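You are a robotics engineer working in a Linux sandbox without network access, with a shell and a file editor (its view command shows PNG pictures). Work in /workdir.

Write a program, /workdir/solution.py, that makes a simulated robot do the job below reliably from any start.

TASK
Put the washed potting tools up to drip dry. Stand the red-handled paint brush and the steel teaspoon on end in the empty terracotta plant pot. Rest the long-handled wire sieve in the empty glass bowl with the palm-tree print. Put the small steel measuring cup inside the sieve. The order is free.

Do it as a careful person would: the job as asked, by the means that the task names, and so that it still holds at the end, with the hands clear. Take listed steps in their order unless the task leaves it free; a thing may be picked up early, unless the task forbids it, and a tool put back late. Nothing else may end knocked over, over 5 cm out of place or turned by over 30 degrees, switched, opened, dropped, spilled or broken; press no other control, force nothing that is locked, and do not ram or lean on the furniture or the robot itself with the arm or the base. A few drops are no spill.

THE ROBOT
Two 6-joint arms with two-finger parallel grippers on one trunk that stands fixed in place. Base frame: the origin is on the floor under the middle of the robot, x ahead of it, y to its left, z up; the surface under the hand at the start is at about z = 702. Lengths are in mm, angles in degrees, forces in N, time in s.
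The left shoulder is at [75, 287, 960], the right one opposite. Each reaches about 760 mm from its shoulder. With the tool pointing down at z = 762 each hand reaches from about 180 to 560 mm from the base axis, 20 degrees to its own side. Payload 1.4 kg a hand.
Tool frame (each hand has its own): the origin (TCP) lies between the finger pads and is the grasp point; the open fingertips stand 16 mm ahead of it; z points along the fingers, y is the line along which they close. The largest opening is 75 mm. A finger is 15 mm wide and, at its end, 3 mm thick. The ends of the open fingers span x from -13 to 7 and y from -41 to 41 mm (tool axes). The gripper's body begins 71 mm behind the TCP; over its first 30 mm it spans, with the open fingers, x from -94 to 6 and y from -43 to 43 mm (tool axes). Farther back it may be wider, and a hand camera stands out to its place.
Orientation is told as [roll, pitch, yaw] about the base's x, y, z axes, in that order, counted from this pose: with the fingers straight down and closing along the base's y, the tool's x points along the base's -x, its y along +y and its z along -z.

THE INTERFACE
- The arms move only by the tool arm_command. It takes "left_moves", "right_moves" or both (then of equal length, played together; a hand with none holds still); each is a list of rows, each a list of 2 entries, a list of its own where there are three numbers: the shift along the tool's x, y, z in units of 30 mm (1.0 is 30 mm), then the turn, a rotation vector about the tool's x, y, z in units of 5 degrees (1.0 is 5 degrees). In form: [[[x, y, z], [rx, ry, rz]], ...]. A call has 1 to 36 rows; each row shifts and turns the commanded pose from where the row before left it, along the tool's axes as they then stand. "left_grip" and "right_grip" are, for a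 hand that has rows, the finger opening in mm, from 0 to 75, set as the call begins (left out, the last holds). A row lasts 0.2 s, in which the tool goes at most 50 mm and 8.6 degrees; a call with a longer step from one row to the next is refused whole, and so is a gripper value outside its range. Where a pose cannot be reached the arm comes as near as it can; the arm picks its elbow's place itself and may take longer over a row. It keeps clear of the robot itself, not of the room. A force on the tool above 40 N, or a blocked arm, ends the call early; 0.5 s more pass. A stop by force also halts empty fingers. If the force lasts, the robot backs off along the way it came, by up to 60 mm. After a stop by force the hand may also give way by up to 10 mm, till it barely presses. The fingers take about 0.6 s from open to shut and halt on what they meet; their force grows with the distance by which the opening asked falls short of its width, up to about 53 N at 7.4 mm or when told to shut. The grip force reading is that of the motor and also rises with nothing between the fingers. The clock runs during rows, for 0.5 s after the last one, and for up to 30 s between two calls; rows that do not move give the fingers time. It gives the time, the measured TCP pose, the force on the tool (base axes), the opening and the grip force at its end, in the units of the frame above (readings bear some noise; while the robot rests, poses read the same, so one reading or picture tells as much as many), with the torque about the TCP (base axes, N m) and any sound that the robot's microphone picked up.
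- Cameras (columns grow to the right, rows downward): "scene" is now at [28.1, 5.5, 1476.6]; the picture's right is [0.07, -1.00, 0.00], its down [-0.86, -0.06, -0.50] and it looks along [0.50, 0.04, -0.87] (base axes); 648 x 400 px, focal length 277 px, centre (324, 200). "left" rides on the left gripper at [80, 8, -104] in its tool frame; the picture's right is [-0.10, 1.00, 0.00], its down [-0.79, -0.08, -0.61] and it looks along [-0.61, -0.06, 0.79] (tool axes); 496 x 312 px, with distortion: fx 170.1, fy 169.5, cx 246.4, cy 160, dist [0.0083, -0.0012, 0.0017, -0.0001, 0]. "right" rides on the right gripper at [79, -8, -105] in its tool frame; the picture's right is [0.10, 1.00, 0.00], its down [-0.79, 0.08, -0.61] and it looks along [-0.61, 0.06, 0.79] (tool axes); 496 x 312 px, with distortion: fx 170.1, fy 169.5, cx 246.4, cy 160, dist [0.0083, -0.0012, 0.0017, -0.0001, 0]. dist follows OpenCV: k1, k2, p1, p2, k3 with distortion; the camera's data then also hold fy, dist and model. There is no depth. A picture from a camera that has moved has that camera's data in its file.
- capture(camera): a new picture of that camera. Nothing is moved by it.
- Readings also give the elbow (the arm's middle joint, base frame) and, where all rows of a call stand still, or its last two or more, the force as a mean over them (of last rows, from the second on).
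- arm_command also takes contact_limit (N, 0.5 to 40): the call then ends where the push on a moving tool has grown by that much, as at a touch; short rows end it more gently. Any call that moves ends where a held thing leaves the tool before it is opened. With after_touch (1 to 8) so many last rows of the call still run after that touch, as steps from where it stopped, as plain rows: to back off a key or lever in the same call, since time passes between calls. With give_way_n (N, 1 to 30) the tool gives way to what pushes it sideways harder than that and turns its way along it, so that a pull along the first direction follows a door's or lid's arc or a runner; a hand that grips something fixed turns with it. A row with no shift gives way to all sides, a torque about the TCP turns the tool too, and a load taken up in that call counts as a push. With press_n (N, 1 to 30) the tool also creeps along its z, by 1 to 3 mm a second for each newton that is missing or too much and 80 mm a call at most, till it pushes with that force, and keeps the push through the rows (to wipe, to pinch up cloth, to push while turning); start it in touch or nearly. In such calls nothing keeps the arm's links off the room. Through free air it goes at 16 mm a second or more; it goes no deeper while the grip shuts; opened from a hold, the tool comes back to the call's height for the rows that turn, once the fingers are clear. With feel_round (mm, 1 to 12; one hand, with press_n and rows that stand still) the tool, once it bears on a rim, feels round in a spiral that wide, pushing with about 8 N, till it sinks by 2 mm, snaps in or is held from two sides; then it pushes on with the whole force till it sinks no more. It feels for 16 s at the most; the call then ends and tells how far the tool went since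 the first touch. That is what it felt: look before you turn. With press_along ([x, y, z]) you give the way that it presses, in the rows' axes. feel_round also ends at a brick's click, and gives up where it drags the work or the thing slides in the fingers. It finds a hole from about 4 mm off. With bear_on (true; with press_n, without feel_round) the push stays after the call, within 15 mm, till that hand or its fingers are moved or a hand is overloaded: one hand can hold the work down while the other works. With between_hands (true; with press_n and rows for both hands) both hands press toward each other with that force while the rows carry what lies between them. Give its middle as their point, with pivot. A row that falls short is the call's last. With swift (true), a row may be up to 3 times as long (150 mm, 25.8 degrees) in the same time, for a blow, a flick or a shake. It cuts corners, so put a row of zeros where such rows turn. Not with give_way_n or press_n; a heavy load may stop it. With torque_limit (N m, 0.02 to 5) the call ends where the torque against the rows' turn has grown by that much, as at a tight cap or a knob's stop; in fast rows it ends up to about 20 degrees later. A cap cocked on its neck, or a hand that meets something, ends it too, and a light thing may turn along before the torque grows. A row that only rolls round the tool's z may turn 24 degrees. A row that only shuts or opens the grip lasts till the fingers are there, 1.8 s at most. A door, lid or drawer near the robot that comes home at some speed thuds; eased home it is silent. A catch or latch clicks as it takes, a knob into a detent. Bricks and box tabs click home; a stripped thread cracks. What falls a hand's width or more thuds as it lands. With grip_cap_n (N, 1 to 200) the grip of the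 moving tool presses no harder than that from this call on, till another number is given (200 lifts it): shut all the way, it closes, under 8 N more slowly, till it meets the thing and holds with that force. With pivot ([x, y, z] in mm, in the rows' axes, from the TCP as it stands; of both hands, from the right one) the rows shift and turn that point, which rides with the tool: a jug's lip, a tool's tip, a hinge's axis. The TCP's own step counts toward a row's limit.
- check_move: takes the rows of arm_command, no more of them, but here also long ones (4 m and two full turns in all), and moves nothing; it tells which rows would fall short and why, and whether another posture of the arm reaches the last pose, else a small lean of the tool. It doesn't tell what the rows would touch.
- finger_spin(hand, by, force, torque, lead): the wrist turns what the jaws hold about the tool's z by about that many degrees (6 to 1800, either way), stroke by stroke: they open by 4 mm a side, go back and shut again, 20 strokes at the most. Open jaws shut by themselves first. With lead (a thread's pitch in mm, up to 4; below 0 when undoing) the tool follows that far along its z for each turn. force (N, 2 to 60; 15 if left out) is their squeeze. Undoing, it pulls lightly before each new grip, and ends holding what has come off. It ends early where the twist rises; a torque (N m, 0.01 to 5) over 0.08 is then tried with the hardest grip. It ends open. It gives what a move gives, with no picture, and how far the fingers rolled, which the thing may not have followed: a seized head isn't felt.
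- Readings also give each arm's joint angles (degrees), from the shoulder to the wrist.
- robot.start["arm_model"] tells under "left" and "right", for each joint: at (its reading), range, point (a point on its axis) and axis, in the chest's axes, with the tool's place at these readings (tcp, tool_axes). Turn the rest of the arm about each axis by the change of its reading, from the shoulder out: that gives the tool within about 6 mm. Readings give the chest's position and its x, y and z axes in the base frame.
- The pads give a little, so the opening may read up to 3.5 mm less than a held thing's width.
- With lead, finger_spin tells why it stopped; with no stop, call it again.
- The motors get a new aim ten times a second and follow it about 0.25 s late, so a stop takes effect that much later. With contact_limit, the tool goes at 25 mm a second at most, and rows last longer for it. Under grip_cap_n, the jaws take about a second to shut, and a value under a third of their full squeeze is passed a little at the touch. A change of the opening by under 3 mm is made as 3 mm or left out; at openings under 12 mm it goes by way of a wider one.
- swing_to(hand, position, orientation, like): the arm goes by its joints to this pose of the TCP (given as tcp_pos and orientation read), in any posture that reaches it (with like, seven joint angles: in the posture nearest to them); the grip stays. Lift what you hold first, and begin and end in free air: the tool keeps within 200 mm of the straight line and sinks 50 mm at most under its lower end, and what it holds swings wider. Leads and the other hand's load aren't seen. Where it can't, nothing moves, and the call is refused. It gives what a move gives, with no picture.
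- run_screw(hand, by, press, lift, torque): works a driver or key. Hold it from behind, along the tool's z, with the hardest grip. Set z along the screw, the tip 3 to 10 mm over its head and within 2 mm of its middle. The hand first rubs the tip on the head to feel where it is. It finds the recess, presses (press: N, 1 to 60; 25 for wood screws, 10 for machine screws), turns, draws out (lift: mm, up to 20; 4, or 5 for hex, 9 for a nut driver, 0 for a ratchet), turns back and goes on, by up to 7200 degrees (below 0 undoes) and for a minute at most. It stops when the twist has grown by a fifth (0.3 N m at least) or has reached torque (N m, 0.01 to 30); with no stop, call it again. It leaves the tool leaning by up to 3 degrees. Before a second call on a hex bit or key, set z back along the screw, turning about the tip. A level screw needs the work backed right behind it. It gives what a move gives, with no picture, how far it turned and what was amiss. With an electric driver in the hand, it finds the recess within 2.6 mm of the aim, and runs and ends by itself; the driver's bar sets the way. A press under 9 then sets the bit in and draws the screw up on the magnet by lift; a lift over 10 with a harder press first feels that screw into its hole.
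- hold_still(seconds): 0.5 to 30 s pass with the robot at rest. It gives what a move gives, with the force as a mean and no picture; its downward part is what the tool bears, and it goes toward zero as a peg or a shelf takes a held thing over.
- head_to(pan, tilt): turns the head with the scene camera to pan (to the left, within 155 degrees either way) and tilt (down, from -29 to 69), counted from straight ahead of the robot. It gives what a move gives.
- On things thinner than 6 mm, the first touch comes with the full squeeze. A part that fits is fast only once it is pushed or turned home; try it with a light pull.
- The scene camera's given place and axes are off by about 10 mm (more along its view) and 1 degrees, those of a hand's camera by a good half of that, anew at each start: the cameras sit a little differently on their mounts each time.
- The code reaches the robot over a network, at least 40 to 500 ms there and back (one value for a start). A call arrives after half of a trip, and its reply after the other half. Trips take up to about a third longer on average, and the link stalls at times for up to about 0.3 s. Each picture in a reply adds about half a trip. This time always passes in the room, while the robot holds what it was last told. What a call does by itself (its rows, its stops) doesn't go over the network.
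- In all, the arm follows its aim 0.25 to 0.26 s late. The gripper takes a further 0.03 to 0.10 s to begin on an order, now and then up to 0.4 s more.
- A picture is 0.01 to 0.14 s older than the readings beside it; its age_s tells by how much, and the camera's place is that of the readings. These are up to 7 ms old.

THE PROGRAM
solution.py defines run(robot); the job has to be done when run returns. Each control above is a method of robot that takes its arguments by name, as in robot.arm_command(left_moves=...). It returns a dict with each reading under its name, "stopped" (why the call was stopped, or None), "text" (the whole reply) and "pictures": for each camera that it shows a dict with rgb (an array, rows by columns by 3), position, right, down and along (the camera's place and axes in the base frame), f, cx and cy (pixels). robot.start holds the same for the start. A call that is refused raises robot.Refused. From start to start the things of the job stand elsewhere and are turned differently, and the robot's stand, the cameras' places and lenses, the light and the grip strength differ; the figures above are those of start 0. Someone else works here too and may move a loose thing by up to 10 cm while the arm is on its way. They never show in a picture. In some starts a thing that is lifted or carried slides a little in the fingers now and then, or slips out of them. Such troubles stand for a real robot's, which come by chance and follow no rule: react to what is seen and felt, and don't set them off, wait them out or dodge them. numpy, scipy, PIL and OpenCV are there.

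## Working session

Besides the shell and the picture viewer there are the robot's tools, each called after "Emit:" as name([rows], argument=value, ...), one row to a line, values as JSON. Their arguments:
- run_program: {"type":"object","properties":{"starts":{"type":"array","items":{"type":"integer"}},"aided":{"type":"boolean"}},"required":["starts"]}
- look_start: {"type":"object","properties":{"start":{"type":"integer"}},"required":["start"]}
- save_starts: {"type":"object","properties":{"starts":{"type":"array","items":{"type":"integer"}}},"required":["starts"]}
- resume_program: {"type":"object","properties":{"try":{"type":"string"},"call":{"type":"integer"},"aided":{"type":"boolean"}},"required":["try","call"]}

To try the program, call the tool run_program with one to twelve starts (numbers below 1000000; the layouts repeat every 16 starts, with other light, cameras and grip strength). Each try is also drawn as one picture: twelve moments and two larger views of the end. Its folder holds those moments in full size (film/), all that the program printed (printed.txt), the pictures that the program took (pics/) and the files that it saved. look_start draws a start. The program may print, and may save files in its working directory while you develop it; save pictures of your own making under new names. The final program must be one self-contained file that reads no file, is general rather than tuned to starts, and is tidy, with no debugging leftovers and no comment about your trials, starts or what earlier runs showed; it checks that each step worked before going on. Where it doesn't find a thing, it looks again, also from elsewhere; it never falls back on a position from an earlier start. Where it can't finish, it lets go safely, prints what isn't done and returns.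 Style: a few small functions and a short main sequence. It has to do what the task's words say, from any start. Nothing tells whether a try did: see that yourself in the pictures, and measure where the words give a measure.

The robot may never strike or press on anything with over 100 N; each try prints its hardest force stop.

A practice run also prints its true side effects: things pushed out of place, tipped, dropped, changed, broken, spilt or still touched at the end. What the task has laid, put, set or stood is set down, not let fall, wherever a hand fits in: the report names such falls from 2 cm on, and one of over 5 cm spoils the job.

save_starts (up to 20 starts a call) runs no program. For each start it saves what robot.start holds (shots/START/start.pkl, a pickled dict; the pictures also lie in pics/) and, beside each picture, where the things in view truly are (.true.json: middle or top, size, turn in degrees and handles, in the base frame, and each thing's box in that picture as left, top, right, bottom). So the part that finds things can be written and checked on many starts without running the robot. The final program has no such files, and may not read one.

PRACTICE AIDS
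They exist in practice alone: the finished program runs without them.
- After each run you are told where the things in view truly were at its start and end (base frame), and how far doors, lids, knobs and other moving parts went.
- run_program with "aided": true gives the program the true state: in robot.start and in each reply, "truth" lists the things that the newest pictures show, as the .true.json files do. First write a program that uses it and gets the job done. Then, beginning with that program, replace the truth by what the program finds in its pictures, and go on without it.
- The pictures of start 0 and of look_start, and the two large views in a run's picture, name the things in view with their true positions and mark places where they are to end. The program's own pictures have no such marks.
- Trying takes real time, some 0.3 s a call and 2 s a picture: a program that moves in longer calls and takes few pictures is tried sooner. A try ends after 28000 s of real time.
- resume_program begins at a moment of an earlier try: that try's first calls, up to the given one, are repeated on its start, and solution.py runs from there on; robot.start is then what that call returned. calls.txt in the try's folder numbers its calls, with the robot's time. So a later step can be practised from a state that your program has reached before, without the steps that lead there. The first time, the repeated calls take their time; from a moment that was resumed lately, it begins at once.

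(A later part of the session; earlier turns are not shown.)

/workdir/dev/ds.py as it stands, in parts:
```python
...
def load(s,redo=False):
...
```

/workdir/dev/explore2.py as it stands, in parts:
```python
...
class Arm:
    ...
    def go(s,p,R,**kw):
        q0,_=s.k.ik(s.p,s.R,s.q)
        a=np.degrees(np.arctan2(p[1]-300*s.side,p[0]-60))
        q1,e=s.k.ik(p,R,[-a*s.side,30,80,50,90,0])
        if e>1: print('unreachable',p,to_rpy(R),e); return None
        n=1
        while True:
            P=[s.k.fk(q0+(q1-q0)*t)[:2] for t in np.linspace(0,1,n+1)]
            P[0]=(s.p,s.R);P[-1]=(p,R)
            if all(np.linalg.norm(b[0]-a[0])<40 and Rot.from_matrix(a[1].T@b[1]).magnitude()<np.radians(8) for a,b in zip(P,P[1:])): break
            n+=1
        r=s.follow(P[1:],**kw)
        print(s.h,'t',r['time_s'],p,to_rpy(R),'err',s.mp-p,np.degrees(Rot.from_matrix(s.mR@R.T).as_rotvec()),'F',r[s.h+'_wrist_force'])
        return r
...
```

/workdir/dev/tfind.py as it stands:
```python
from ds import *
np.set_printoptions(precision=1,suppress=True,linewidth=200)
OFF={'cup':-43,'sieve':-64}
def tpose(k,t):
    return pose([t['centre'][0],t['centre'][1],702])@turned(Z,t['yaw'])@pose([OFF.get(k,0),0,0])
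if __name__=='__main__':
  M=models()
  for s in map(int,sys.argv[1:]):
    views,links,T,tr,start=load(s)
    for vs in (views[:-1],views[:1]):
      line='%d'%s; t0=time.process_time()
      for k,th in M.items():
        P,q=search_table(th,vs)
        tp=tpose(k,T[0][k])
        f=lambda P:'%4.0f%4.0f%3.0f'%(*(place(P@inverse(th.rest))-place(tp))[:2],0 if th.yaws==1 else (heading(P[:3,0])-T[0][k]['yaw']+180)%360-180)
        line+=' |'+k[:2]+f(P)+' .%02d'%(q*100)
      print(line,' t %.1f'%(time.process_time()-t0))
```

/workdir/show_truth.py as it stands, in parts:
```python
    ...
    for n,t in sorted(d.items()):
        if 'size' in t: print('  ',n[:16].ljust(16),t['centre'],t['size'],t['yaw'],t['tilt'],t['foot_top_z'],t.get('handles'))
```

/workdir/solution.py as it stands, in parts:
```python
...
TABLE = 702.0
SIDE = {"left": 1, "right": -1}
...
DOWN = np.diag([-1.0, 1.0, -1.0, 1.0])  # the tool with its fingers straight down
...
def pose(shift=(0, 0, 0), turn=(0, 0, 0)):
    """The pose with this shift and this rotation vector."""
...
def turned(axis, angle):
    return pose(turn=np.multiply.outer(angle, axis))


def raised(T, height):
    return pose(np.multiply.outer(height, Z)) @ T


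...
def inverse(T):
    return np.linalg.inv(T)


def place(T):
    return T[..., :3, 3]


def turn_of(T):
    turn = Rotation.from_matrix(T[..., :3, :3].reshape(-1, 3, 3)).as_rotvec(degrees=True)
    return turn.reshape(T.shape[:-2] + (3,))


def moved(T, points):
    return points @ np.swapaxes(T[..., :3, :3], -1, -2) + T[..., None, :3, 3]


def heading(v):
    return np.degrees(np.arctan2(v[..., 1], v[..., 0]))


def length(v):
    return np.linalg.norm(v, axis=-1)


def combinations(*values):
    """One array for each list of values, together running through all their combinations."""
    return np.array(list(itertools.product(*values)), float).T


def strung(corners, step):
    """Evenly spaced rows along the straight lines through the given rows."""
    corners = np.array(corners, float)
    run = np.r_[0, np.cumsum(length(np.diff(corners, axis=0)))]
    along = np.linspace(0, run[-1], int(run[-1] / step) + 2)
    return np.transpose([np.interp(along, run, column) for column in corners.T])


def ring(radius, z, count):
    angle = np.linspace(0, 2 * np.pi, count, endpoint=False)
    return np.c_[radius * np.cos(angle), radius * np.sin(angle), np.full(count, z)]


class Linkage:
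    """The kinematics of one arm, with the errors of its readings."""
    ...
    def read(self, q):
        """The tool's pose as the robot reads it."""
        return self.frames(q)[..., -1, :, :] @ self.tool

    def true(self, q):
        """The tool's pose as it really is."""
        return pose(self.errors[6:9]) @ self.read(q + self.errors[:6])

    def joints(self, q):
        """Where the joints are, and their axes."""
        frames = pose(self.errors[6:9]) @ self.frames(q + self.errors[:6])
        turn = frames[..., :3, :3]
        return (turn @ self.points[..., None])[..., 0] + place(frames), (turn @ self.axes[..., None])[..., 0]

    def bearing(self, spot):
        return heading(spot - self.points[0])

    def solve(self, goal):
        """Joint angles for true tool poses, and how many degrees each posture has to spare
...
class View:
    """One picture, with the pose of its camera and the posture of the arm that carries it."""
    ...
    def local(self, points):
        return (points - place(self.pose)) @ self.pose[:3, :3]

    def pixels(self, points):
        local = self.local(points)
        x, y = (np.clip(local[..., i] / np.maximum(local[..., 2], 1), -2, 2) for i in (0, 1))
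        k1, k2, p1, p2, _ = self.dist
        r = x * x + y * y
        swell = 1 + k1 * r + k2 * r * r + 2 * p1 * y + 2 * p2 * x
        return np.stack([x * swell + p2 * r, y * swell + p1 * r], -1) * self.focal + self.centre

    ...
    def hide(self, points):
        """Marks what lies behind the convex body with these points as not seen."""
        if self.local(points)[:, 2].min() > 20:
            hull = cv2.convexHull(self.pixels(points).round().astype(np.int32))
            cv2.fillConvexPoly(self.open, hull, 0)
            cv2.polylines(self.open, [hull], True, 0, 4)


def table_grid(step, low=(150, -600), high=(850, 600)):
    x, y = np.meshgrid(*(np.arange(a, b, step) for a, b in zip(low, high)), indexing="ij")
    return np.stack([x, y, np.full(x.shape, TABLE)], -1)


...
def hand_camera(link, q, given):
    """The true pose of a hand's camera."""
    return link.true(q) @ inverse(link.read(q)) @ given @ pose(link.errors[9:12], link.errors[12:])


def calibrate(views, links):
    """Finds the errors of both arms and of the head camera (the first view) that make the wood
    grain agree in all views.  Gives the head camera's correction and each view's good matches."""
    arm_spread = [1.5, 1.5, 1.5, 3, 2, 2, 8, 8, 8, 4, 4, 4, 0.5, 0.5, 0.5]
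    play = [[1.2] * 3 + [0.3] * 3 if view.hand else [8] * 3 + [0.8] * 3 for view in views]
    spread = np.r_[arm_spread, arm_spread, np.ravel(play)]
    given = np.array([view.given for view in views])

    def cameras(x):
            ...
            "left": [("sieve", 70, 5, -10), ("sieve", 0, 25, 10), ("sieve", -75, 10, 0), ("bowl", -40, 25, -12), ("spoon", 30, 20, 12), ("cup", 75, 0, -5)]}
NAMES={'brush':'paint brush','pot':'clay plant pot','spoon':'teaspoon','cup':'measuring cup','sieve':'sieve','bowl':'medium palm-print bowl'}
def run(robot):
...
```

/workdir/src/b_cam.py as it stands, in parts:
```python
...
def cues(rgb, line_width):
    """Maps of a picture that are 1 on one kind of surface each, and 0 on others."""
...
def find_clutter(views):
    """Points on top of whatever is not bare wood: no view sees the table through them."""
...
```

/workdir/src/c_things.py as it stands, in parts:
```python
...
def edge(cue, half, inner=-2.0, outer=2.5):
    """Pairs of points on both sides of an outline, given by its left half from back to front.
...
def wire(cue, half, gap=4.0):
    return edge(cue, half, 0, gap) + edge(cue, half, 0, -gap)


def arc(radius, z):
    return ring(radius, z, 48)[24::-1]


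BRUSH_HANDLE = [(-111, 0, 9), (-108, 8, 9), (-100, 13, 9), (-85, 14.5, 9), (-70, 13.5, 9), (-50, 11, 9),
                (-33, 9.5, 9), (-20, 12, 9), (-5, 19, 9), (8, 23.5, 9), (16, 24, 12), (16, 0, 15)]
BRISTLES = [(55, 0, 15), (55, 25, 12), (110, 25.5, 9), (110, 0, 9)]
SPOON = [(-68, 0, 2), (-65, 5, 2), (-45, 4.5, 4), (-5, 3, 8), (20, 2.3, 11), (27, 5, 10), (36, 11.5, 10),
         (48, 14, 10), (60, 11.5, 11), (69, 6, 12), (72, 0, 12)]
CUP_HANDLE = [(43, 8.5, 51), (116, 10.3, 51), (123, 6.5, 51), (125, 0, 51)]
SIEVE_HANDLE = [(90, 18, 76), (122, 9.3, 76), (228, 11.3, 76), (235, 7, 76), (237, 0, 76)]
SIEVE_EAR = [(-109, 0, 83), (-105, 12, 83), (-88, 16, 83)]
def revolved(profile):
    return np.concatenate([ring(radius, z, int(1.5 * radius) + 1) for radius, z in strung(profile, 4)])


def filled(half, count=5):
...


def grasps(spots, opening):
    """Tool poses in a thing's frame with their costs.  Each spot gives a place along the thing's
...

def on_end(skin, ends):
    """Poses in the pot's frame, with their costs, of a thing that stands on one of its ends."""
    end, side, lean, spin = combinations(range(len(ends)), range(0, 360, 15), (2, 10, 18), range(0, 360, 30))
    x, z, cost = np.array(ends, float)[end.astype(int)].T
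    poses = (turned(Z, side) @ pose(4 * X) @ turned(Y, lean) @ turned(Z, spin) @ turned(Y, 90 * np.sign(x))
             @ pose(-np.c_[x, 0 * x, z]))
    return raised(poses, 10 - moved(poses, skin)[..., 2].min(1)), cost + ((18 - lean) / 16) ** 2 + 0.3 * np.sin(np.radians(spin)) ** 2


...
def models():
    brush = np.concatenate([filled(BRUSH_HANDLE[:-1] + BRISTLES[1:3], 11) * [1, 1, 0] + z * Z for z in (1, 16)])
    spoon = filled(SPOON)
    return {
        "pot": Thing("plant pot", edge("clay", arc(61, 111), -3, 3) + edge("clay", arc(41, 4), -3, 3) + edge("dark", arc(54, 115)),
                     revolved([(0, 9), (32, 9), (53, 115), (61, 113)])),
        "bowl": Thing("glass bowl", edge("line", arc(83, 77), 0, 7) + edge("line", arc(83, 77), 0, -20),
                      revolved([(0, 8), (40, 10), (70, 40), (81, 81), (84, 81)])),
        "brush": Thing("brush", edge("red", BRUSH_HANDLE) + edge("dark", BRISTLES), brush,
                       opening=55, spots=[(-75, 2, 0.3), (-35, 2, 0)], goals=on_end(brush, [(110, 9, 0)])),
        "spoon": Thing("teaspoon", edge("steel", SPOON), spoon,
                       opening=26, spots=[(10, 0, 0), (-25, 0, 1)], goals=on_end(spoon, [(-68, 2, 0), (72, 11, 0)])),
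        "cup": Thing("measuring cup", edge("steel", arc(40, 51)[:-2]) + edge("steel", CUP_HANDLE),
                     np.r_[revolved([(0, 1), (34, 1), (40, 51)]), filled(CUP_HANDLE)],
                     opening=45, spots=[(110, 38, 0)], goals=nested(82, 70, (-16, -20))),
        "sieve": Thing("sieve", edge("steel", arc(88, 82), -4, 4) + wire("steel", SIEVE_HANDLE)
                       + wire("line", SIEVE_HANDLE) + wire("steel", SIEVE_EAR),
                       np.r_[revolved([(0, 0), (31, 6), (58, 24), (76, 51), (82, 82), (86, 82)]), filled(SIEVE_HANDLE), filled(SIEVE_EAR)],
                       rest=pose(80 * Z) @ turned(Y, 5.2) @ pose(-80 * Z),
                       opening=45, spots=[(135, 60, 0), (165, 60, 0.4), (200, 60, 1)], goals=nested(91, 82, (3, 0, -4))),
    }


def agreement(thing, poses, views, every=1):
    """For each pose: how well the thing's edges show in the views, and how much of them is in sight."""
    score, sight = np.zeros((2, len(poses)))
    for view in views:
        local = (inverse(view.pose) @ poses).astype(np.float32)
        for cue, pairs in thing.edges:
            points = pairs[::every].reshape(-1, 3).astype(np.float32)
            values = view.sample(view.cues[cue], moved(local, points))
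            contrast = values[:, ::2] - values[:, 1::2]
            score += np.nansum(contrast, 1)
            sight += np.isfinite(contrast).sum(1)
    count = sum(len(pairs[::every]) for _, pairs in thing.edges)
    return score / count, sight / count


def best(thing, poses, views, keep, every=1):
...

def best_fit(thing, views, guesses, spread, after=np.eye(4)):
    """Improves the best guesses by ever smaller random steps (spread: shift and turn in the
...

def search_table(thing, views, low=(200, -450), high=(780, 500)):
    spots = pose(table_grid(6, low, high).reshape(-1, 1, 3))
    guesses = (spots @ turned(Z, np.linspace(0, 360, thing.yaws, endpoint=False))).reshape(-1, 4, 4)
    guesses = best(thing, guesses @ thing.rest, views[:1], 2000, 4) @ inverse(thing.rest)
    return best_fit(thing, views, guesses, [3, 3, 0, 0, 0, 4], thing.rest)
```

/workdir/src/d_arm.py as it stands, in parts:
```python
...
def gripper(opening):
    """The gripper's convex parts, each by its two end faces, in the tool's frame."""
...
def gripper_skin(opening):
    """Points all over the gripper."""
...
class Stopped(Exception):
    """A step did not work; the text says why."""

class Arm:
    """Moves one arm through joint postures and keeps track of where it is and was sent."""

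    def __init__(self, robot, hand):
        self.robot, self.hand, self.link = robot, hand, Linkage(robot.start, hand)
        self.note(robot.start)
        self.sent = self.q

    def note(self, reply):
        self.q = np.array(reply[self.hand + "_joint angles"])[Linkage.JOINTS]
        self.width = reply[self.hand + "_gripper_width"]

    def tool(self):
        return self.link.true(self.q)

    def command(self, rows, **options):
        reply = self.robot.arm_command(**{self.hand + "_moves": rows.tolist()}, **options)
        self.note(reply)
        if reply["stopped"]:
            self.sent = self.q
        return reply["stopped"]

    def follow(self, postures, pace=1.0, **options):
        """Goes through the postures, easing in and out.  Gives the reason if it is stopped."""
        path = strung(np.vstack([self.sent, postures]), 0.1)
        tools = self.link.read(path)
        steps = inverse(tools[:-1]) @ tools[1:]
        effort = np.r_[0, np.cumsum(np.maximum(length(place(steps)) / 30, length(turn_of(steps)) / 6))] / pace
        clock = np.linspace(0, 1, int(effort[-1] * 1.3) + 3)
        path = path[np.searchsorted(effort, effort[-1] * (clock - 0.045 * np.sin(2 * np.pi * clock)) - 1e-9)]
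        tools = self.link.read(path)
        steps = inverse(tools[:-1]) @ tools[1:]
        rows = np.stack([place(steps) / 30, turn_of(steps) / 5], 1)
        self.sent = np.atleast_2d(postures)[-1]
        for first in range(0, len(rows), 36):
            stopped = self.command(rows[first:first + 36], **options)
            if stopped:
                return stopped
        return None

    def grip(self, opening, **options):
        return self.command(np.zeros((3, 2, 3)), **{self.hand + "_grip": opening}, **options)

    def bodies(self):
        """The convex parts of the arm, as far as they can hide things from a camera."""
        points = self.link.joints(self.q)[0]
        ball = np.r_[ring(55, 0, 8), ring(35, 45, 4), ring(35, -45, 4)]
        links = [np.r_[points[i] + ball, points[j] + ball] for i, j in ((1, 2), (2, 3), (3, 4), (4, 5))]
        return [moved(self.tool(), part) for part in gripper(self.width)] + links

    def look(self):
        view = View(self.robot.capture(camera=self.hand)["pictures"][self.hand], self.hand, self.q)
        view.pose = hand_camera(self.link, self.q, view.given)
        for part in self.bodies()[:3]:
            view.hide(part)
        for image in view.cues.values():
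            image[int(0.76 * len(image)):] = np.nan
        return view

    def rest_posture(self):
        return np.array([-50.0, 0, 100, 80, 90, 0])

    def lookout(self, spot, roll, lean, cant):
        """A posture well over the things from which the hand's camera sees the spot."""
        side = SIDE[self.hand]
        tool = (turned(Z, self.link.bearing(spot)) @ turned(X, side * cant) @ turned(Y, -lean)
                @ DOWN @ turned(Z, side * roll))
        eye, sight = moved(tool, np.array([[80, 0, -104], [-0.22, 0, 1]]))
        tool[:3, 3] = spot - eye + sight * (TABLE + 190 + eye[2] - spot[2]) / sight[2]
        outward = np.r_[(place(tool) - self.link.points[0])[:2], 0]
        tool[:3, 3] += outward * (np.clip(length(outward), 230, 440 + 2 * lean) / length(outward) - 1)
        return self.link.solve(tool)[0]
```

```bash
cd /workdir && cat > src/e_plan.py <<'EOF'


# ------------------------------------------------------------------ planning

class Relief:
    """The heights of what stands on the table, swollen by several margins."""
    LOW, SIZE, STEP, MARGINS = np.array([0, -900]), (400, 600), 3, (3, 6, 9, 15, 24)

    def __init__(self, point_sets):
        points, top = np.concatenate([np.zeros((1, 3)), *point_sets]), np.zeros(self.SIZE, np.float32)
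        np.maximum.at(top, self.cells(points), points[:, 2])
        disks = [cv2.getStructuringElement(cv2.MORPH_ELLIPSE, (2 * m // self.STEP + 1,) * 2) for m in self.MARGINS]
        self.tops = np.stack([cv2.dilate(top, disk) + m for disk, m in zip(disks, self.MARGINS)], -1)

    def cells(self, points):
        cells = ((points[..., :2] - self.LOW) / self.STEP).astype(int).clip(0, np.subtract(self.SIZE, 1))
        return cells[..., 0], cells[..., 1]

    def crowding(self, points):
        """For each set of points, how many of the margins it breaks (5: it all but touches)."""
        return (points[..., 2:] < self.tops[self.cells(points)]).any(-2).sum(-1)


class Planner:
    """Chooses how to hold a thing and how to set it down, by reach and by room."""
    CROWDING_COST = np.array([0, 0.2, 0.7, 1.5, 3, 30])

    def __init__(self, thing, things, clutter):
        others = [other for other in things if other is not thing and other.pose is not None]
        self.thing, self.clutter, self.skin = thing, clutter, gripper_skin(thing.opening)
        self.solid = Relief(other.points() for other in others)
        self.beside = Relief(other.points() for other in others if other not in (thing.vessel, thing.vessel.vessel))
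        self.spots = [place(other.pose) for other in others]

    def room_cost(self, tools):
        skin = moved(tools, self.skin)
        low = skin[:, self.skin[:, 2] < -30, 2].min(1) < TABLE + 10
        return self.CROWDING_COST[self.solid.crowding(skin)] + 0.4 * self.clutter.crowding(skin) + 30 * low

    def costs(self, link, poses, grasps):
        """The cost of holding the thing in each pose (rows) with each grasp (columns); poses and
        grasps come with costs of their own.  Pairs far worse than the best are left infinite."""
        tools = (poses[0][:, None] @ grasps[0]).reshape(-1, 4, 4)
        cost, full = np.add.outer(poses[1], grasps[1]).ravel(), np.full(len(tools), np.inf)
        some = np.flatnonzero(cost < 30)
        spare = np.minimum(link.solve(tools[some])[1], link.solve(raised(tools[some], 60))[1] + 3)
        cost[some] += np.where(spare > 1, 8 / (np.abs(spare) + 2), 30)
        order = np.argsort(cost)
        for first in range(0, min(np.sum(cost < 30), 15000), 500):
            batch = order[first:first + 500]
            if cost[batch[0]] > full.min() + 1.5:
                break
            full[batch] = cost[batch] + self.room_cost(tools[batch])
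        return full.reshape(len(poses[0]), -1)

    def cheapest(self, link, poses, grasps):
        costs = self.costs(link, poses, grasps)
        row, column = np.unravel_index(costs.argmin(), costs.shape)
        return costs[row, column], poses[0][row], grasps[0][column]

    def goals(self):
        """The thing's poses in its vessel."""
        poses, cost = self.thing.vessel.pose @ self.thing.goals[0], self.thing.goals[1]
        skin = moved(poses, self.thing.skin[::5])
        return poses, cost + self.CROWDING_COST[self.beside.crowding(skin)].clip(0, 8) + 0.2 * self.clutter.crowding(skin)

    def layovers(self, links):
        """Poses on the table, among the other things, from where the thing is easy to put away."""
        here = place(self.thing.pose)
        spots = np.concatenate([strung([here, spot], 40)[:-1] for spot in self.spots]) * [1, 1, 0] + TABLE * Z
        poses = (pose(spots)[:, None] @ turned(Z, np.arange(0, 360, 20))).reshape(-1, 4, 4) @ self.thing.rest
        skin = moved(poses, self.thing.skin[::5])
        cost = 4 + length(place(poses) - here) / 200 + 30 * (self.solid.crowding(skin) + self.clutter.crowding(skin))
        onward = [self.costs(link, self.goals(), self.thing.grasps).min(0) for link in links]
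        return poses, np.min([self.costs(link, (poses, cost), (self.thing.grasps[0], then)).min(1)
                              for link, then in zip(links, onward)], 0)

    def move(self, arms, poses):
        """The best way to bring the thing to one of the poses: cost, pose, grasp and arm."""
        ways = []
        for arm in arms:
            picks = self.costs(arm.link, (self.thing.pose[None], [0]), self.thing.grasps)[0]
            ways.append((*self.cheapest(arm.link, poses, (self.thing.grasps[0], picks)), arm))
        return min(ways, key=lambda way: way[0])


def route(link, q, goal, body, relief, floor):
    """Postures that lead up, across and to over the goal, as low as the relief and the floor let
    the body (points in the tool's frame) pass."""
    ends = np.array([link.true(q), goal])
    lowest = moved(ends, body)[..., 2].min(1)
    for level in np.arange(floor, TABLE + 300, 15):
        rise = np.maximum(level - lowest, 0)
        up = np.vstack([q, link.solve(raised(ends[0], np.linspace(0, rise[0], 8)[1:]))[0]])
        across = np.linspace(up[-1], link.solve(raised(goal, rise[1]))[0], 30)
        points = moved(link.true(across), body)
        if relief.crowding(points).max() == 0 and points[..., 2].min() > floor - 10:
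            break
    return np.vstack([up[1:], across[-1]])
EOF
cat > src/f_main.py <<'EOF'


# ------------------------------------------------------------------ the job

# Spots on the table for the left hand to look at, with the roll, lean and cant of the tool.
LOOKOUTS = [(400, 260, 70, 5, -10), (520, 260, 0, 25, 10), (450, 260, -75, 10, 0),
            (570, 30, -45, 22, -12), (450, 0, 25, 24, 12), (350, 0, 75, 0, -5)]


class Bench:
    """The robot, and what it knows of the table."""

    def __init__(self, robot):
        self.robot, self.things = robot, models()
        self.arms = [Arm(robot, hand) for hand in SIDE]
        self.head, self.clutter = np.eye(4), None

    def planner(self, thing):
        return Planner(thing, self.things, Relief([self.clutter]))

    def travel(self, arm, goal, height, load=None, hold=None):
        """Brings the tool over the goal, with hand and load at least so high over the table."""
        known = [thing.points() for thing in self.things if thing is not load and thing.pose is not None]
        body = gripper_skin(arm.width)
        if load:
            body = np.r_[body, moved(hold, load.skin[::3])]
        relief = Relief(known + ([] if self.clutter is None else [self.clutter]))
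        arm.follow(route(arm.link, arm.q, goal, body, relief, TABLE + height), pace=0.6 if load else 1)

    def park(self, arm):
        self.travel(arm, arm.link.true(arm.PARKED), 160)

    def overview(self):
        view = View(self.robot.capture(camera="scene")["pictures"]["scene"])
        view.pose = view.given @ self.head
        for arm in self.arms:
            for body in arm.bodies():
                view.hide(body)
        return view

    def survey(self):
        """Views of the whole table from the head and from both hands."""
        views = []
        for arm in self.arms:
            for x, y, *manner in LOOKOUTS:
                self.travel(arm, arm.lookout(np.array([x, SIDE[arm.hand] * y, TABLE + 30]), *manner), 160)
                views.append(arm.look())
            self.park(arm)
        return [self.overview()] + views

    def get_ready(self):
        """Calibrates the arms and cameras and finds all things."""
        for arm in self.arms:
            self.park(arm)
        self.robot.head_to(pan=0, tilt=57)
        views = self.survey()
        self.head, _ = calibrate(views, {arm.hand: arm.link for arm in self.arms})
        for thing in self.things:
            thing.pose, quality = search_table(thing, views)
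        clutter = find_clutter(views)
        known = cKDTree(np.concatenate([thing.points()[:, :2] for thing in self.things]))
        self.clutter = clutter[known.query(clutter[:, :2])[0] > 25]

    def follow_up(self, thing, views):
        """Brings a thing's pose up to date; False if it is no longer where it was."""
        found, quality = nudge(thing, views, thing.pose)
        if quality > thing.least:
            thing.pose = found
            return True
        spot = place(thing.pose)[:2]
        found, quality = search_table(thing, views, spot - 120, spot + 120)
        if quality > thing.least:
            thing.pose = found
        return False

    def pick(self, arm, thing, grasp):
        """Takes the thing; gives its pose in the tool's frame."""
        arm.grip(thing.opening)
        self.travel(arm, raised(thing.pose @ grasp, 60), 50)
        if not self.follow_up(thing, [self.overview(), arm.look()]):
            raise Stopped("it was not where it had been")
        arm.lower_to(thing.pose @ grasp)
        arm.look()
        arm.grip(0)
        hold = inverse(arm.tool()) @ thing.pose
        return pose(-(hold @ inverse(inverse(grasp)))[1, 3] * Y) @ hold

    def see_hold(self, arm, thing, hold):
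        views = [self.overview(), arm.look()]
        found, quality = in_hand(thing, views, arm.tool(), hold)
        for view in views:
            view.hide(moved(found, thing.skin))
        return inverse(arm.tool()) @ found, views

    def put(self, arm, thing, hold, goal, final):
        self.travel(arm, goal @ inverse(hold), 30, thing, hold)
        for _ in range(4):
            hold, views = self.see_hold(arm, thing, hold)
            if final:
                self.follow_up(thing.vessel, views) if thing.vessel.vessel is None else None
                planner = self.planner(thing)
                poses, cost = planner.goals()
                change = length(turn_of(inverse(goal) @ poses)) / 15
                _, goal, _ = planner.cheapest(arm.link, (poses, cost + change), (inverse(hold)[None], [0]))
            tool = goal @ inverse(hold)
            miss = inverse(arm.tool()) @ tool
            if length((place(tool) - place(arm.tool()))[:2]) < 25 and length(turn_of(miss)) < 8:
                break
            self.travel(arm, tool, 30, thing, hold)
        arm.lower_to(tool)
        self.see_hold(arm, thing, hold)
        arm.grip(thing.opening)
        thing.pose = goal
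        arm.back_off(40)

    def put_away(self, thing):
        planner = self.planner(thing)
        cost, goal, grasp, arm = planner.move(self.arms, planner.goals())
        final = True
        if cost > 7:
            other = planner.move(self.arms, planner.layovers([arm.link for arm in self.arms]))
            if other[0] < cost:
                (cost, goal, grasp, arm), final = other, False
        if cost >= 30:
            raise Stopped("no way to take it")
        try:
            hold = self.pick(arm, thing, grasp)
            self.put(arm, thing, hold, goal, final)
        finally:
            self.park(arm)
        if final:
            self.travel(arm, arm.lookout(place(thing.vessel.pose) + 60 * Z, 0, 25, 0), 160)
            thing.pose, quality = in_vessel(thing, [self.overview(), arm.look()])
            self.park(arm)
            thing.done = True


def run(robot):
    bench = Bench(robot)
    bench.get_ready()
    for thing in [thing for thing in bench.things if thing.vessel]:
        for _ in range(3):
            try:
                thing.done or bench.put_away(thing)
            except Stopped as reason:
                print(f"{thing.name}: {reason}")
EOF
python - <<'EOF'
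s=open('/workdir/src/d_arm.py').read()
a=s.index("class Arm:")
s=s[:a]+'''class Arm:
    """Moves one arm through joint postures and keeps track of where it is and was sent."""
    PARKED = np.array([-50.0, 0, 100, 80, 90, 0])

    def __init__(self, robot, hand):
        self.robot, self.hand, self.link = robot, hand, Linkage(robot.start, hand)
        self.note(robot.start)
        self.sent = self.q

    def note(self, reply):
        self.q = np.array(reply[self.hand + "_joint angles"])[Linkage.JOINTS]
        self.width = reply[self.hand + "_gripper_width"]

    def tool(self):
        return self.link.true(self.q)

    def command(self, rows, **options):
        reply = self.robot.arm_command(**{self.hand + "_moves": rows.tolist()}, **options)
        self.note(reply)
        if reply["stopped"]:
            self.sent = self.q
            raise Stopped(reply["stopped"])

    def follow(self, postures, pace=1.0, **options):
        """Goes through the postures, easing in and out."""
        path = strung(np.vstack([self.sent, postures]), 0.1)
        tools = self.link.read(path)
        steps = inverse(tools[:-1]) @ tools[1:]
        effort = np.r_[0, np.cumsum(np.maximum(length(place(steps)) / 30, length(turn_of(steps)) / 6))] / pace
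        clock = np.linspace(0, 1, int(effort[-1] * 1.3) + 3)
        eased = effort[-1] * (clock - 0.045 * np.sin(2 * np.pi * clock))
        tools = self.link.read(np.transpose([np.interp(eased, effort, angles) for angles in path.T]))
        steps = inverse(tools[:-1]) @ tools[1:]
        rows = np.stack([place(steps) / 30, turn_of(steps) / 5], 1)
        self.sent = path[-1]
        for first in range(0, len(rows), 36):
            self.command(rows[first:first + 36], **options)

    def lower_to(self, goal):
        """Comes down onto the pose in stages; each makes up for the sag and friction seen before."""
        top = max(place(self.tool())[2] - place(goal)[2], 30)
        for heights in (np.linspace(top, 25, 8)[1:], [12], [5], [0]):
            self.follow(self.link.solve(raised(goal, heights))[0] + self.sent - self.q, pace=0.4)

    def back_off(self, distance):
        """Draws the fingers back along themselves."""
        tools = self.tool() @ pose(np.outer(np.linspace(0, -distance, 5)[1:], Z))
        self.follow(self.link.solve(tools)[0] + self.sent - self.q, pace=0.4)

    def grip(self, opening):
        self.command(np.zeros((4, 2, 3)), **{self.hand + "_grip": opening})

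    def bodies(self):
        """The convex parts of the arm, as far as they can hide things from a camera."""
        points = self.link.joints(self.q)[0]
        ball = np.r_[ring(55, 0, 8), ring(35, 45, 4), ring(35, -45, 4)]
        links = [np.r_[points[i] + ball, points[j] + ball] for i, j in ((1, 2), (2, 3), (3, 4), (4, 5))]
        return [moved(self.tool(), part) for part in gripper(self.width)] + links

    def look(self):
        view = View(self.robot.capture(camera=self.hand)["pictures"][self.hand], self.hand, self.q)
        view.pose = hand_camera(self.link, self.q, view.given)
        for part in self.bodies()[:3]:
            view.hide(part)
        for image in view.cues.values():
            image[int(0.76 * len(image)):] = np.nan
        return view

    def lookout(self, spot, roll, lean, cant):
        """A tool pose well over the things from which the hand's camera sees the spot."""
        side = SIDE[self.hand]
        tool = (turned(Z, self.link.bearing(spot)) @ turned(X, side * cant) @ turned(Y, -lean)
                @ DOWN @ turned(Z, side * roll))
        eye, sight = moved(tool, np.array([[80, 0, -104], [-0.22, 0, 1]]))
        tool[:3, 3] = spot - eye + sight * (TABLE + 190 + eye[2] - spot[2]) / sight[2]
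        outward = np.r_[(place(tool) - self.link.points[0])[:2], 0]
        tool[:3, 3] += outward * (np.clip(length(outward), 230, 440 + 2 * lean) / length(outward) - 1)
        return tool
'''
open('/workdir/src/d_arm.py','w').write(s)

s=open('/workdir/src/c_things.py').read()
a=s.index("def on_end("); 
s=s[:a]+'''def on_end(skin, ends, offsets, leans):
    """Poses in the pot's frame, with their costs, of a thing that stands on one of its ends."""
    end, side, offset, lean, spin = combinations(range(len(ends)), range(0, 360, 15), offsets, leans, range(0, 360, 30))
    x, z = np.array(ends, float)[end.astype(int)].T
    poses = (turned(Z, side) @ pose(np.outer(offset, X)) @ turned(Y, lean) @ turned(Z, spin)
             @ turned(Y, 90 * np.sign(x)) @ pose(-np.c_[x, 0 * x, z]))
    cost = np.abs(lean - leans[0]) / 16 + np.abs(offset - offsets[0]) / 16 + 0.3 * np.sin(np.radians(spin)) ** 2
    return raised(poses, 13 - moved(poses, skin[::5])[..., 2].min(1)), cost


def nested(centre, own_centre, tilts):
    """Poses in a round vessel's frame, with their costs, of a thing that turns about a centre."""
    side, tilt = combinations(range(0, 360, 5), tilts)
    return pose(centre * Z) @ turned(Z, side) @ turned(Y, tilt) @ pose(-own_centre * Z), np.abs(tilt - tilts[0]) / 5


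class Thing:
    """A thing's looks, shape and pose; for a tool also how to hold it and where it belongs."""

    def __init__(self, name, least, edges, skin, rest=np.eye(4), opening=None, spots=None, vessel=None, goals=None):
        self.name, self.least, self.edges, self.skin, self.rest = name, least, edges, skin, rest
        self.opening, self.grasps = opening, spots and grasps(spots, opening)
        self.vessel, self.goals = vessel, goals
        self.pose, self.done = None, False

    def points(self):
        return moved(self.pose, self.skin)


def models():
    pot = Thing("plant pot", 0.11,
                edge("clay", arc(61, 111), -3, 3) + edge("clay", arc(41, 4), -3, 3) + edge("dark", arc(54, 115)),
                revolved([(0, 9), (32, 9), (53, 115), (61, 113)]))
    bowl = Thing("glass bowl", 0.18, edge("line", arc(83, 77), 0, 7) + edge("line", arc(83, 77), 0, -20),
                 revolved([(0, 8), (40, 10), (70, 40), (81, 81), (84, 81)]))
    skin = filled(SPOON)
    spoon = Thing("teaspoon", 0.15, edge("steel", SPOON), skin, opening=26, spots=[(10, 0, 0), (-25, 0, 1)],
                  vessel=pot, goals=on_end(skin, [(-68, 2), (72, 11)], (8, 0), (18, 10)))
    skin = np.r_[revolved([(0, 0), (31, 6), (58, 24), (76, 51), (82, 82), (86, 82)]), filled(SIEVE_HANDLE), filled(SIEVE_EAR)]
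    edges = edge("steel", arc(88, 82), -4, 4) + wire("steel", SIEVE_HANDLE) + wire("line", SIEVE_HANDLE) + wire("steel", SIEVE_EAR)
    sieve = Thing("sieve", 0.09, edges, skin, rest=pose(80 * Z) @ turned(Y, 5.2) @ pose(-80 * Z), opening=45,
                  spots=[(135, 60, 0), (165, 60, 0.4), (200, 60, 1)], vessel=bowl, goals=nested(92, 82, (3, 0, -4)))
    cup = Thing("measuring cup", 0.2, edge("steel", arc(40, 51)[:-2]) + edge("steel", CUP_HANDLE),
                np.r_[revolved([(0, 1), (34, 1), (40, 51)]), filled(CUP_HANDLE)], opening=45, spots=[(110, 38, 0)],
                vessel=sieve, goals=nested(82, 68, (-14, -18)))
    skin = np.concatenate([filled(BRUSH_HANDLE[:-1] + BRISTLES[1:3], 11) * [1, 1, 0] + z * Z for z in (1, 16)])
    brush = Thing("brush", 0.22, edge("red", BRUSH_HANDLE) + edge("dark", BRISTLES), skin, opening=55,
                  spots=[(-35, 2, 0), (-75, 2, 0.3)], vessel=pot, goals=on_end(skin, [(110, 9)], (0, -8, 6), (18, 10, 2)))
    return [pot, bowl, spoon, sieve, cup, brush]


'''+s[s.index("def agreement("):s.index("def search_table(")]+'''def search_table(thing, views, low=(200, -450), high=(780, 500)):
    yaws = turned(Z, np.arange(0, 360 if thing.vessel else 1, 10))
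    guesses = (pose(table_grid(6, low, high).reshape(-1, 1, 3)) @ yaws).reshape(-1, 4, 4)
    guesses = best(thing, guesses @ thing.rest, views[:1], 2000, 4) @ inverse(thing.rest)
    return best_fit(thing, views, guesses, [3, 3, 0, 0, 0, 4], thing.rest)


def scattered(middle, spread, count=600):
    steps = np.random.default_rng(0).normal(size=(count, 6)) * spread
    return middle @ pose(steps[:, :3], steps[:, 3:])


def nudge(thing, views, guess):
    """Fits a thing that lies on the table close to the guess."""
    spread = np.array([3, 3, 0, 0, 0, 2])
    return best_fit(thing, views, scattered(guess @ inverse(thing.rest), spread), spread, thing.rest)


def in_hand(thing, views, tool, hold):
    """Fits a held thing, which may have slid or swung between the fingers."""
    spread = np.array([3, 0.7, 2, 1, 4, 1])
    return best_fit(thing, views, scattered(tool, 2 * spread, 2000), spread, hold)


def in_vessel(thing, views):
    """Fits a thing that has been let go in its vessel."""
    return best_fit(thing, views, scattered(thing.pose, [5, 5, 5, 5, 5, 5], 4000), [3, 3, 3, 3, 3, 3])
'''
open('/workdir/src/c_things.py','w').write(s)
EOF
cat > dev/hooks.py <<'EOF'


# ================= development hooks
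import pickle, time
LOG = open('log.txt', 'w')
STATE = dict(n=0, truth={}, t0=time.process_time(), sim=0, pics=[])
TRUE = {'brush': 'paint brush', 'plant pot': 'clay plant pot', 'teaspoon': 'teaspoon', 'measuring cup': 'measuring cup', 'sieve': 'sieve', 'glass bowl': 'medium palm-print bowl'}
np.set_printoptions(precision=1, suppress=True, linewidth=220)
def log(*a):
    print('%3d %5.1f' % (STATE['n'], STATE['sim']), *a, file=LOG, flush=True)
class Spy:
    def __init__(self, r):
        self.r, self.start, self.Refused = r, r.start, r.Refused
    def __getattr__(self, k):
        def call(**kw):
            rep = getattr(self.r, k)(**kw); STATE['n'] += 1; STATE['sim'] = rep.get('time_s', STATE['sim'])
            for t in rep.get('truth') or []: STATE['truth'][t['name']] = t
            STATE['last'] = rep
            if rep.get('stopped') or 'sound' in rep.get('text', '') or 'short' in rep.get('text', ''): log('!!', k, rep.get('stopped'), '|', [l for l in rep['text'].split('\n') if 'tcp' not in l and '_' not in l[:12] and 'chest' not in l and 'truth' not in l[:8]])
            return rep
        return call
def wrap(owner, name, after):
    f = owner[name] if isinstance(owner, dict) else getattr(owner, name)
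    def g(*a, **k):
        r = f(*a, **k); after(r, *a, **k); return r
    if isinstance(owner, dict): owner[name] = g
    else: setattr(owner, name, g)
def _view(r, v, picture, *a): v.rgb = np.asarray(picture['rgb']); v.n = STATE['n']
wrap(View, '__init__', _view)
def brief(T): return '%s r%s' % (place(T), turn_of(T))
def versus(th, P):
    t = STATE['truth'].get(TRUE[th.name]); lo, hi = th.skin.min(0), th.skin.max(0)
    mid = moved(P, ((lo + hi) / 2)[None])[0]; tilt = np.degrees(np.arccos(np.clip(P[2, 2], -1, 1)))
    s = 'mid %s yaw %.0f tilt %.0f' % (mid, heading(P[:3, 0]), tilt)
    return s + (' TRUE d%s yaw %s tilt %s foot %s' % (mid - t['centre'], t['yaw'], t['tilt'], t['foot_top_z']) if t else '')
def crop(v, th, P, size=260):
    pts = np.concatenate([p.mean(1) for _, p in th.edges]); c = np.array(v.pixels(v.local(moved(P, pts)))).T
    lo, hi = np.maximum(c.min(0), 0), np.minimum(c.max(0), v.rgb.shape[1::-1]); mid = (lo + hi) / 2; k = size / max((hi - lo).max() * 1.3, 110)
    A = np.array([[k, 0, size / 2 - k * mid[0]], [0, k, size / 2 - k * mid[1]]])
    im = cv2.warpAffine(v.rgb, A, (size, size), flags=cv2.INTER_CUBIC)
    for x, y in (c @ A[:, :2].T + A[:, 2])[::2]: cv2.circle(im, (int(np.clip(x, -999, 999) * 8), int(np.clip(y, -999, 999) * 8)), 7, (0, 255, 255), -1, cv2.LINE_AA, 3)
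    return im
def fitted(label):
    def after(r, th, views, *a):
        if r[0] is None: return log(label, th.name, 'None q%.2f' % r[1])
        each = ' '.join('%.2f/%.2f' % (s[0] / max(n[0], .01), n[0]) for s, n in (agreement(th, r[0][None], [v]) for v in views[:3]))
        log(label, th.name, 'q%.2f' % r[1], '(%s)' % each, versus(th, r[0]))
        if label == 'hand': log('    hold change', brief(inverse(a[0]) @ r[0] @ inverse(a[1])))
        if len(views) < 6:
            for v in views[:3]:
                im = crop(v, th, r[0]); cv2.putText(im, '%d %s %.2f' % (v.n, label, r[1]), (3, 14), 0, .5, (255, 255, 0), 1, cv2.LINE_AA); STATE['pics'].append(im)
        FITS.append((label, th.name, r, [keep(v) for v in views], a, dict(STATE['truth'])))
    return after
FITS, VIEWS = [], {}
def keep(v):
    d = {k: x for k, x in vars(v).items() if k != 'cues'}; d['open'] = np.isfinite(v.cues['red'])
    VIEWS.setdefault(v.n, d['rgb']); d['rgb'] = VIEWS[v.n]; d['open'] = np.packbits(d['open']); return d
for n, l in (('search_table', 'table'), ('nudge', 'nudge'), ('in_hand', 'hand'), ('in_vessel', 'vessel')): wrap(globals(), n, fitted(l))
def _cal(r, views, links): log('cal', r[1], *[l.errors[:9] for l in links.values()])
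wrap(globals(), 'calibrate', _cal)
def _move(r, self, arms, poses):
    g = r[2]; log('plan', self.thing.name, r[3].hand, 'cost %.1f' % r[0], 'grasp x%.0f tilt %.0f cant %.0f cam %+.0f' % (g[0, 3], np.degrees(np.arcsin(g[0, 2])), np.degrees(np.arcsin(g[1, 2])), g[0, 0]), 'q', r[3].link.solve(self.thing.pose @ g)[0].round(), '->', r[3].link.solve(r[1] @ g)[0].round(), place(r[1]))
wrap(Planner, 'move', _move)
def _follow(r, arm, postures, pace=1, **k):
    if pace < .5: log('   slow lag', arm.sent - arm.q, 'z %.1f' % place(arm.tool())[2], 'F', np.array(STATE['last'][arm.hand + '_wrist_force']))
wrap(Arm, 'follow', _follow)
def _lower(r, arm, goal): log('lowered', place(arm.tool()) - place(goal), turn_of(inverse(goal) @ arm.tool()))
wrap(Arm, 'lower_to', _lower)
def _grip(r, arm, o): log('grip', o, '->', arm.width, STATE['last'][arm.hand + '_grasp_force'], 'F', np.array(STATE['last'][arm.hand + '_wrist_force']))
wrap(Arm, 'grip', _grip)
_run = run
def run(robot):
    try:
        _run(Spy(robot))
    finally:
        log('cpu %.0f' % (time.process_time() - STATE['t0'])); p = STATE['pics']
        if p:
            p = p + [p[0] * 0] * (-len(p) % 6)
            cv2.imwrite('fits.jpg', np.vstack([np.hstack(p[i:i + 6]) for i in range(0, len(p), 6)])[..., ::-1])
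        pickle.dump((FITS, {k: v for k, v in robot.start.items() if k != 'pictures'}), open('fits.pkl', 'wb'))
EOF
cat > build.sh <<'EOF'
#!/bin/bash
cd /workdir
if [ "$1" = dev ]; then cat src/[a-f]_*.py dev/hooks.py > solution.py; else cat src/[a-f]_*.py > solution.py; fi
python -m py_compile solution.py && wc -l solution.py
EOF
chmod +x build.sh; ./build.sh dev
cat > dev/tplan.py <<'EOF'
from tfind import *
import json
KEY={'brush':'brush','plant pot':'pot','teaspoon':'spoon','measuring cup':'cup','sieve':'sieve','glass bowl':'bowl'}
def layout(s):
    st=pickle.load(open('/workdir/shots/%d/start.pkl'%s,'rb'))
    f=[x for x in glob.glob('/workdir/shots/%d/**/*scene*.true.json'%s,recursive=True)][0]
    J=json.load(open(f)); J=J if isinstance(J,list) else J.get('things',J)
    return st,{t['name']:t for t in J}
class A:
    def __init__(s,st,h): s.hand=h; s.link=Linkage(st,h)
def desc(th,r):
    cost,goal,g,arm=r; z=g[:3,2]; tz=(goal@g)[:3,2]
    return '%s %s%4.1f x%4.0f t%3.0f c%3.0f h%4.0f p%3.0f'%(KEY[th.name][:2],arm.hand[0],cost,g[0,3],np.degrees(np.arcsin(z[0])),np.degrees(np.arcsin(z[1])),heading(goal[:3,0]*(1 if abs(goal[2,0])<.7 else np.sign(goal[2,0]))),np.degrees(np.arccos(-tz[2])))
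if __name__=='__main__':
  M=models()
  for s in map(int,sys.argv[1:]):
    st,T=layout(s); arms=[A(st,h) for h in SIDE]
    for th in M: k=KEY[th.name]; th.pose=tpose(k,T[NAMES[k]])@th.rest
    line='%2d'%s; t0=time.time()
    for th in M[2:]:
        p=Planner(th,M,Relief([])); r=p.move(arms,p.goals())
        if r[0]>7:
            r2=p.move(arms,p.layovers([a.link for a in arms]))
            if r2[0]<r[0]:
                line+=' |(%.0f) via '%r[0]+desc(th,r2)+str(place(r2[1])[:2].round()); th.pose=r2[1]; r=p.move(arms,p.goals())
        line+=' |'+desc(th,r); th.pose=r[1]
    print(line,'%.1fs'%(time.time()-t0))
EOF
cd dev; python tplan.py 0 1 2 3 4 5 6 7 >/tmp/a.txt 2>&1 & python tplan.py 8 9 10 11 12 13 14 15; wait; cat /tmp/a.txt
```

```text
889 solution.py
 8 |sp r10.1 x -29 t 29 c 16 h   7 p 52 |(7) via si l 6.1 x 128 t 20 c  0 h-120 p 15[439. 281.] |si r 0.9 x 142 t-20 c  0 h-155 p 23 |cu r 9.3 x 119 t-27 c 24 h-115 p 31 |br r 8.8 x -74 t 10 c -0 h   7 p 62 17.0s
 9 |sp l 5.5 x -24 t 10 c -0 h -50 p 70 |si l 2.2 x 128 t 20 c -8 h  90 p 19 |cu l 1.8 x 109 t-10 c  8 h-151 p 12 |br r 4.4 x -34 t 10 c -8 h -50 p 78 4.3s
10 |sp r 4.6 x  14 t-30 c  8 h  33 p 43 |si l 5.9 x 126 t 27 c-24 h  90 p 36 |cu r 2.4 x 119 t-30 c  0 h-151 p 15 |br r 2.9 x -37 t 20 c -0 h-102 p 86 3.9s
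11 |sp l 6.2 x -24 t 10 c -0 h -55 p 70 |si l 0.6 x 132 t  0 c  0 h-150 p  3 |cu r 1.6 x 115 t-10 c  0 h-115 p  2 |br r 4.8 x -34 t 10 c -0 h -70 p 71 4.3s
12 |sp l 4.1 x -27 t 20 c -0 h -43 p 60 |si l 0.9 x 130 t 10 c  0 h  85 p  7 |cu r 1.4 x 107 t  0 c -8 h 144 p 14 |br r 3.7 x -37 t 20 c -0 h 137 p 80 4.1s
13 |(32) via sp l 9.8 x   7 t  0 c  8 h -80 p  8[469.   1.] |sp r 3.5 x  14 t-30 c  0 h  10 p 42 |si l 5.9 x 126 t 27 c-24 h  90 p 36 |cu r 2.4 x 119 t-30 c  0 h-151 p 15 |br r 5.2 x -39 t 30 c -0 h 160 p 78 7.8s
14 |(31) via sp l 9.3 x   7 t  0 c  0 h  80 p  0[410.  37.] |sp l 3.6 x  14 t-30 c  0 h -46 p 42 |si l 0.7 x 132 t  0 c  0 h  95 p  3 |cu l 1.6 x 107 t  0 c  8 h-146 p 19 |br r 5.7 x -39 t 30 c -8 h 134 p 78 11.7s
15 |sp l 4.7 x  12 t-20 c  0 h -55 p 52 |si l 0.6 x 138 t  0 c  0 h 145 p  3 |cu l 1.1 x 107 t  0 c  0 h  86 p 13 |br r 3.6 x -39 t 30 c -0 h 170 p 76 4.2s
 0 |sp l 7.3 x -24 t 10 c -0 h -55 p 70 |si l 0.7 x 134 t-10 c  0 h  85 p 13 |cu r 1.2 x 107 t  0 c -8 h 134 p 13 |br r 8.7 x -34 t 10 c -0 h -55 p 62 15.9s
 1 |sp r 5.5 x -27 t 20 c -0 h -40 p 60 |si l 0.7 x 140 t-10 c  0 h 145 p 13 |cu r 1.6 x 117 t-20 c  0 h-156 p  8 |br r 3.7 x -34 t 10 c -0 h -40 p 78 3.1s
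 2 |sp l 3.9 x -27 t 20 c -0 h  -5 p 60 |si l 0.7 x 130 t 10 c  0 h  85 p  7 |cu l 1.0 x 107 t  0 c  0 h-141 p 16 |br r 3.7 x -39 t 30 c -0 h 175 p 78 3.4s
 3 |sp r 5.0 x  14 t-30 c -8 h -27 p 43 |si l 3.1 x 130 t 10 c-16 h  95 p 17 |cu r 2.4 x 119 t-30 c  0 h-151 p 15 |br r 3.1 x -32 t  0 c  0 h -27 p 80 2.9s
 4 |sp l 5.2 x -27 t 20 c -8 h -53 p 60 |si l 2.2 x 128 t 20 c -8 h  90 p 19 |cu r 1.6 x 119 t-30 c  0 h-131 p 14 |br r 4.5 x -37 t 20 c -0 h 172 p 86 4.1s
 5 |sp r 3.4 x -27 t 20 c -0 h   8 p 60 |(8) via si l 6.2 x 128 t 20 c  0 h 100 p 15[434. 244.] |si l 1.1 x 142 t-20 c  0 h 155 p 23 |cu r 5.8 x 119 t-29 c 16 h-126 p 25 |br r 3.6 x -34 t 10 c -0 h   8 p 78 4.2s
 6 |sp r 6.4 x  14 t-30 c -8 h -11 p 43 |si l 2.2 x 128 t 20 c -8 h  90 p 19 |cu r 1.6 x 119 t-30 c  0 h-131 p 14 |br r 8.6 x -32 t  0 c  0 h   4 p 74 9.4s
 7 |sp r 5.0 x -29 t 30 c -8 h   5 p 50 |si l 0.8 x 142 t-20 c  0 h 150 p 23 |cu r 2.0 x 119 t-30 c  0 h-156 p 18 |br r 3.8 x -77 t 20 c -0 h-175 p 80 3.3s
```

Emit:
run_program(starts=[2,3], aided=true)

```text
start 2: the program ran to its end; ended at 370 s after 144 calls; force stops 0; side effects: none; picture: runs/005_start2/film.png
truly, at the start (base frame, mm): paint brush middle [271.0, -174.0, 710.0], turned 95.0 degrees; clay plant pot middle [470.0, -159.0, 759.0], turned 115.0 degrees; teaspoon middle [375.0, 99.0, 709.0], turned 92.0 degrees; sieve middle [450.0, 280.0, 748.0], turned 0.0 degrees; medium palm-print bowl middle [520.0, 50.0, 742.0], turned -90.0 degrees; measuring cup middle [280.0, 58.0, 728.0], turned -90.0 degrees; left table drawer middle [405.0, 207.0, 597.0], slid to 0.0 (shut 0.0, open 300.0)
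truly, at the end (base frame, mm): paint brush middle [505.0, -175.0, 807.0], turned 153.0 degrees; clay plant pot middle [470.0, -159.0, 759.0], turned 115.0 degrees; teaspoon middle [498.0, -180.0, 776.0], turned 131.0 degrees; sieve middle [516.0, 112.0, 774.0], turned 92.0 degrees; medium palm-print bowl middle [520.0, 50.0, 742.0], turned -90.0 degrees; measuring cup middle [474.0, 19.0, 781.0], turned -144.0 degrees; flour scoop middle [270.0, -450.0, 723.0], turned -90.0 degrees; wooden spoon middle [370.0, -450.0, 710.0], turned -90.0 degrees; small nursery pot middle [280.0, -680.0, 744.0], turned -90.0 degrees; kitchen scale tare button middle [499.0, -480.0, 721.0], slid to -0.0 (shut 0.0, open 2.0); measuring jug middle [550.0, -650.0, 774.0], turned -70.0 degrees; plain glass tumbler middle [565.0, 525.0, 745.0], turned -20.0 degrees
truly, parts that move: left table drawer slides from 0 (shut) to 300 (open) mm: 0 at the start, 0 to 0 on the way, 0 at the end; kitchen scale tare button slides from 0 (shut) to 2 (open) mm: -0 at the start, -0 to -0 on the way, -0 at the end; right table drawer slides from 0 (shut) to 300 (open) mm: 0 at the start, 0 to 0 on the way, 0 at the end

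start 3: the program ran to its end; ended at 427 s after 154 calls; force stops 1, the hardest at 40 N; side effects: blend bowl tipped; teaspoon on the floor; blend bowl was pushed out of place; teaspoon was dropped, not set down; measuring cup was dropped, not set down; measuring cup was let fall 10 cm into its place; picture: runs/005_start3/film.png
truly, at the start (base frame, mm): paint brush middle [368.0, -189.0, 710.0], turned -121.0 degrees; clay plant pot middle [559.0, -240.0, 759.0], turned -162.0 degrees; teaspoon middle [470.0, 20.0, 709.0], turned -90.0 degrees; sieve middle [468.0, 224.0, 748.0], turned -1.0 degrees; medium palm-print bowl middle [620.0, 0.0, 742.0], turned -90.0 degrees; measuring cup middle [341.0, 34.0, 728.0], turned -85.0 degrees
truly, at the end (base frame, mm): paint brush middle [595.0, -228.0, 805.0], turned -162.0 degrees; clay plant pot middle [559.0, -240.0, 759.0], turned -162.0 degrees; teaspoon middle [247.0, -483.0, 7.0], turned -38.0 degrees; sieve middle [704.0, 11.0, 817.0], turned 93.0 degrees; medium palm-print bowl middle [677.0, -25.0, 766.0], turned -96.0 degrees; measuring cup middle [560.0, -14.0, 728.0], turned -151.0 degrees; flour scoop middle [370.0, -500.0, 723.0], turned -90.0 degrees; wooden spoon middle [470.0, -500.0, 710.0], turned -90.0 degrees; small nursery pot middle [380.0, -730.0, 744.0], turned -90.0 degrees
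truly, parts that move: left table drawer slides from 0 (shut) to 300 (open) mm: 0 at the start, 0 to 0 on the way, 0 at the end; right table drawer slides from 0 (shut) to 300 (open) mm: 0 at the start, 0 to 0 on the way, 0 at the end; kitchen scale tare button slides from 0 (shut) to 2 (open) mm: -0 at the start, -0 to -0 on the way, -0 at the end
teaspoon: stopped in row 7 (right hand): the held thing left the tool; the commanded pose is now the measured one
teaspoon: stopped in row 3 (right hand): the force on the tool passed its limit at 40 N (the readings are from after the stop); the commanded pose is now the measured one
teaspoon: it was not where it had been
```

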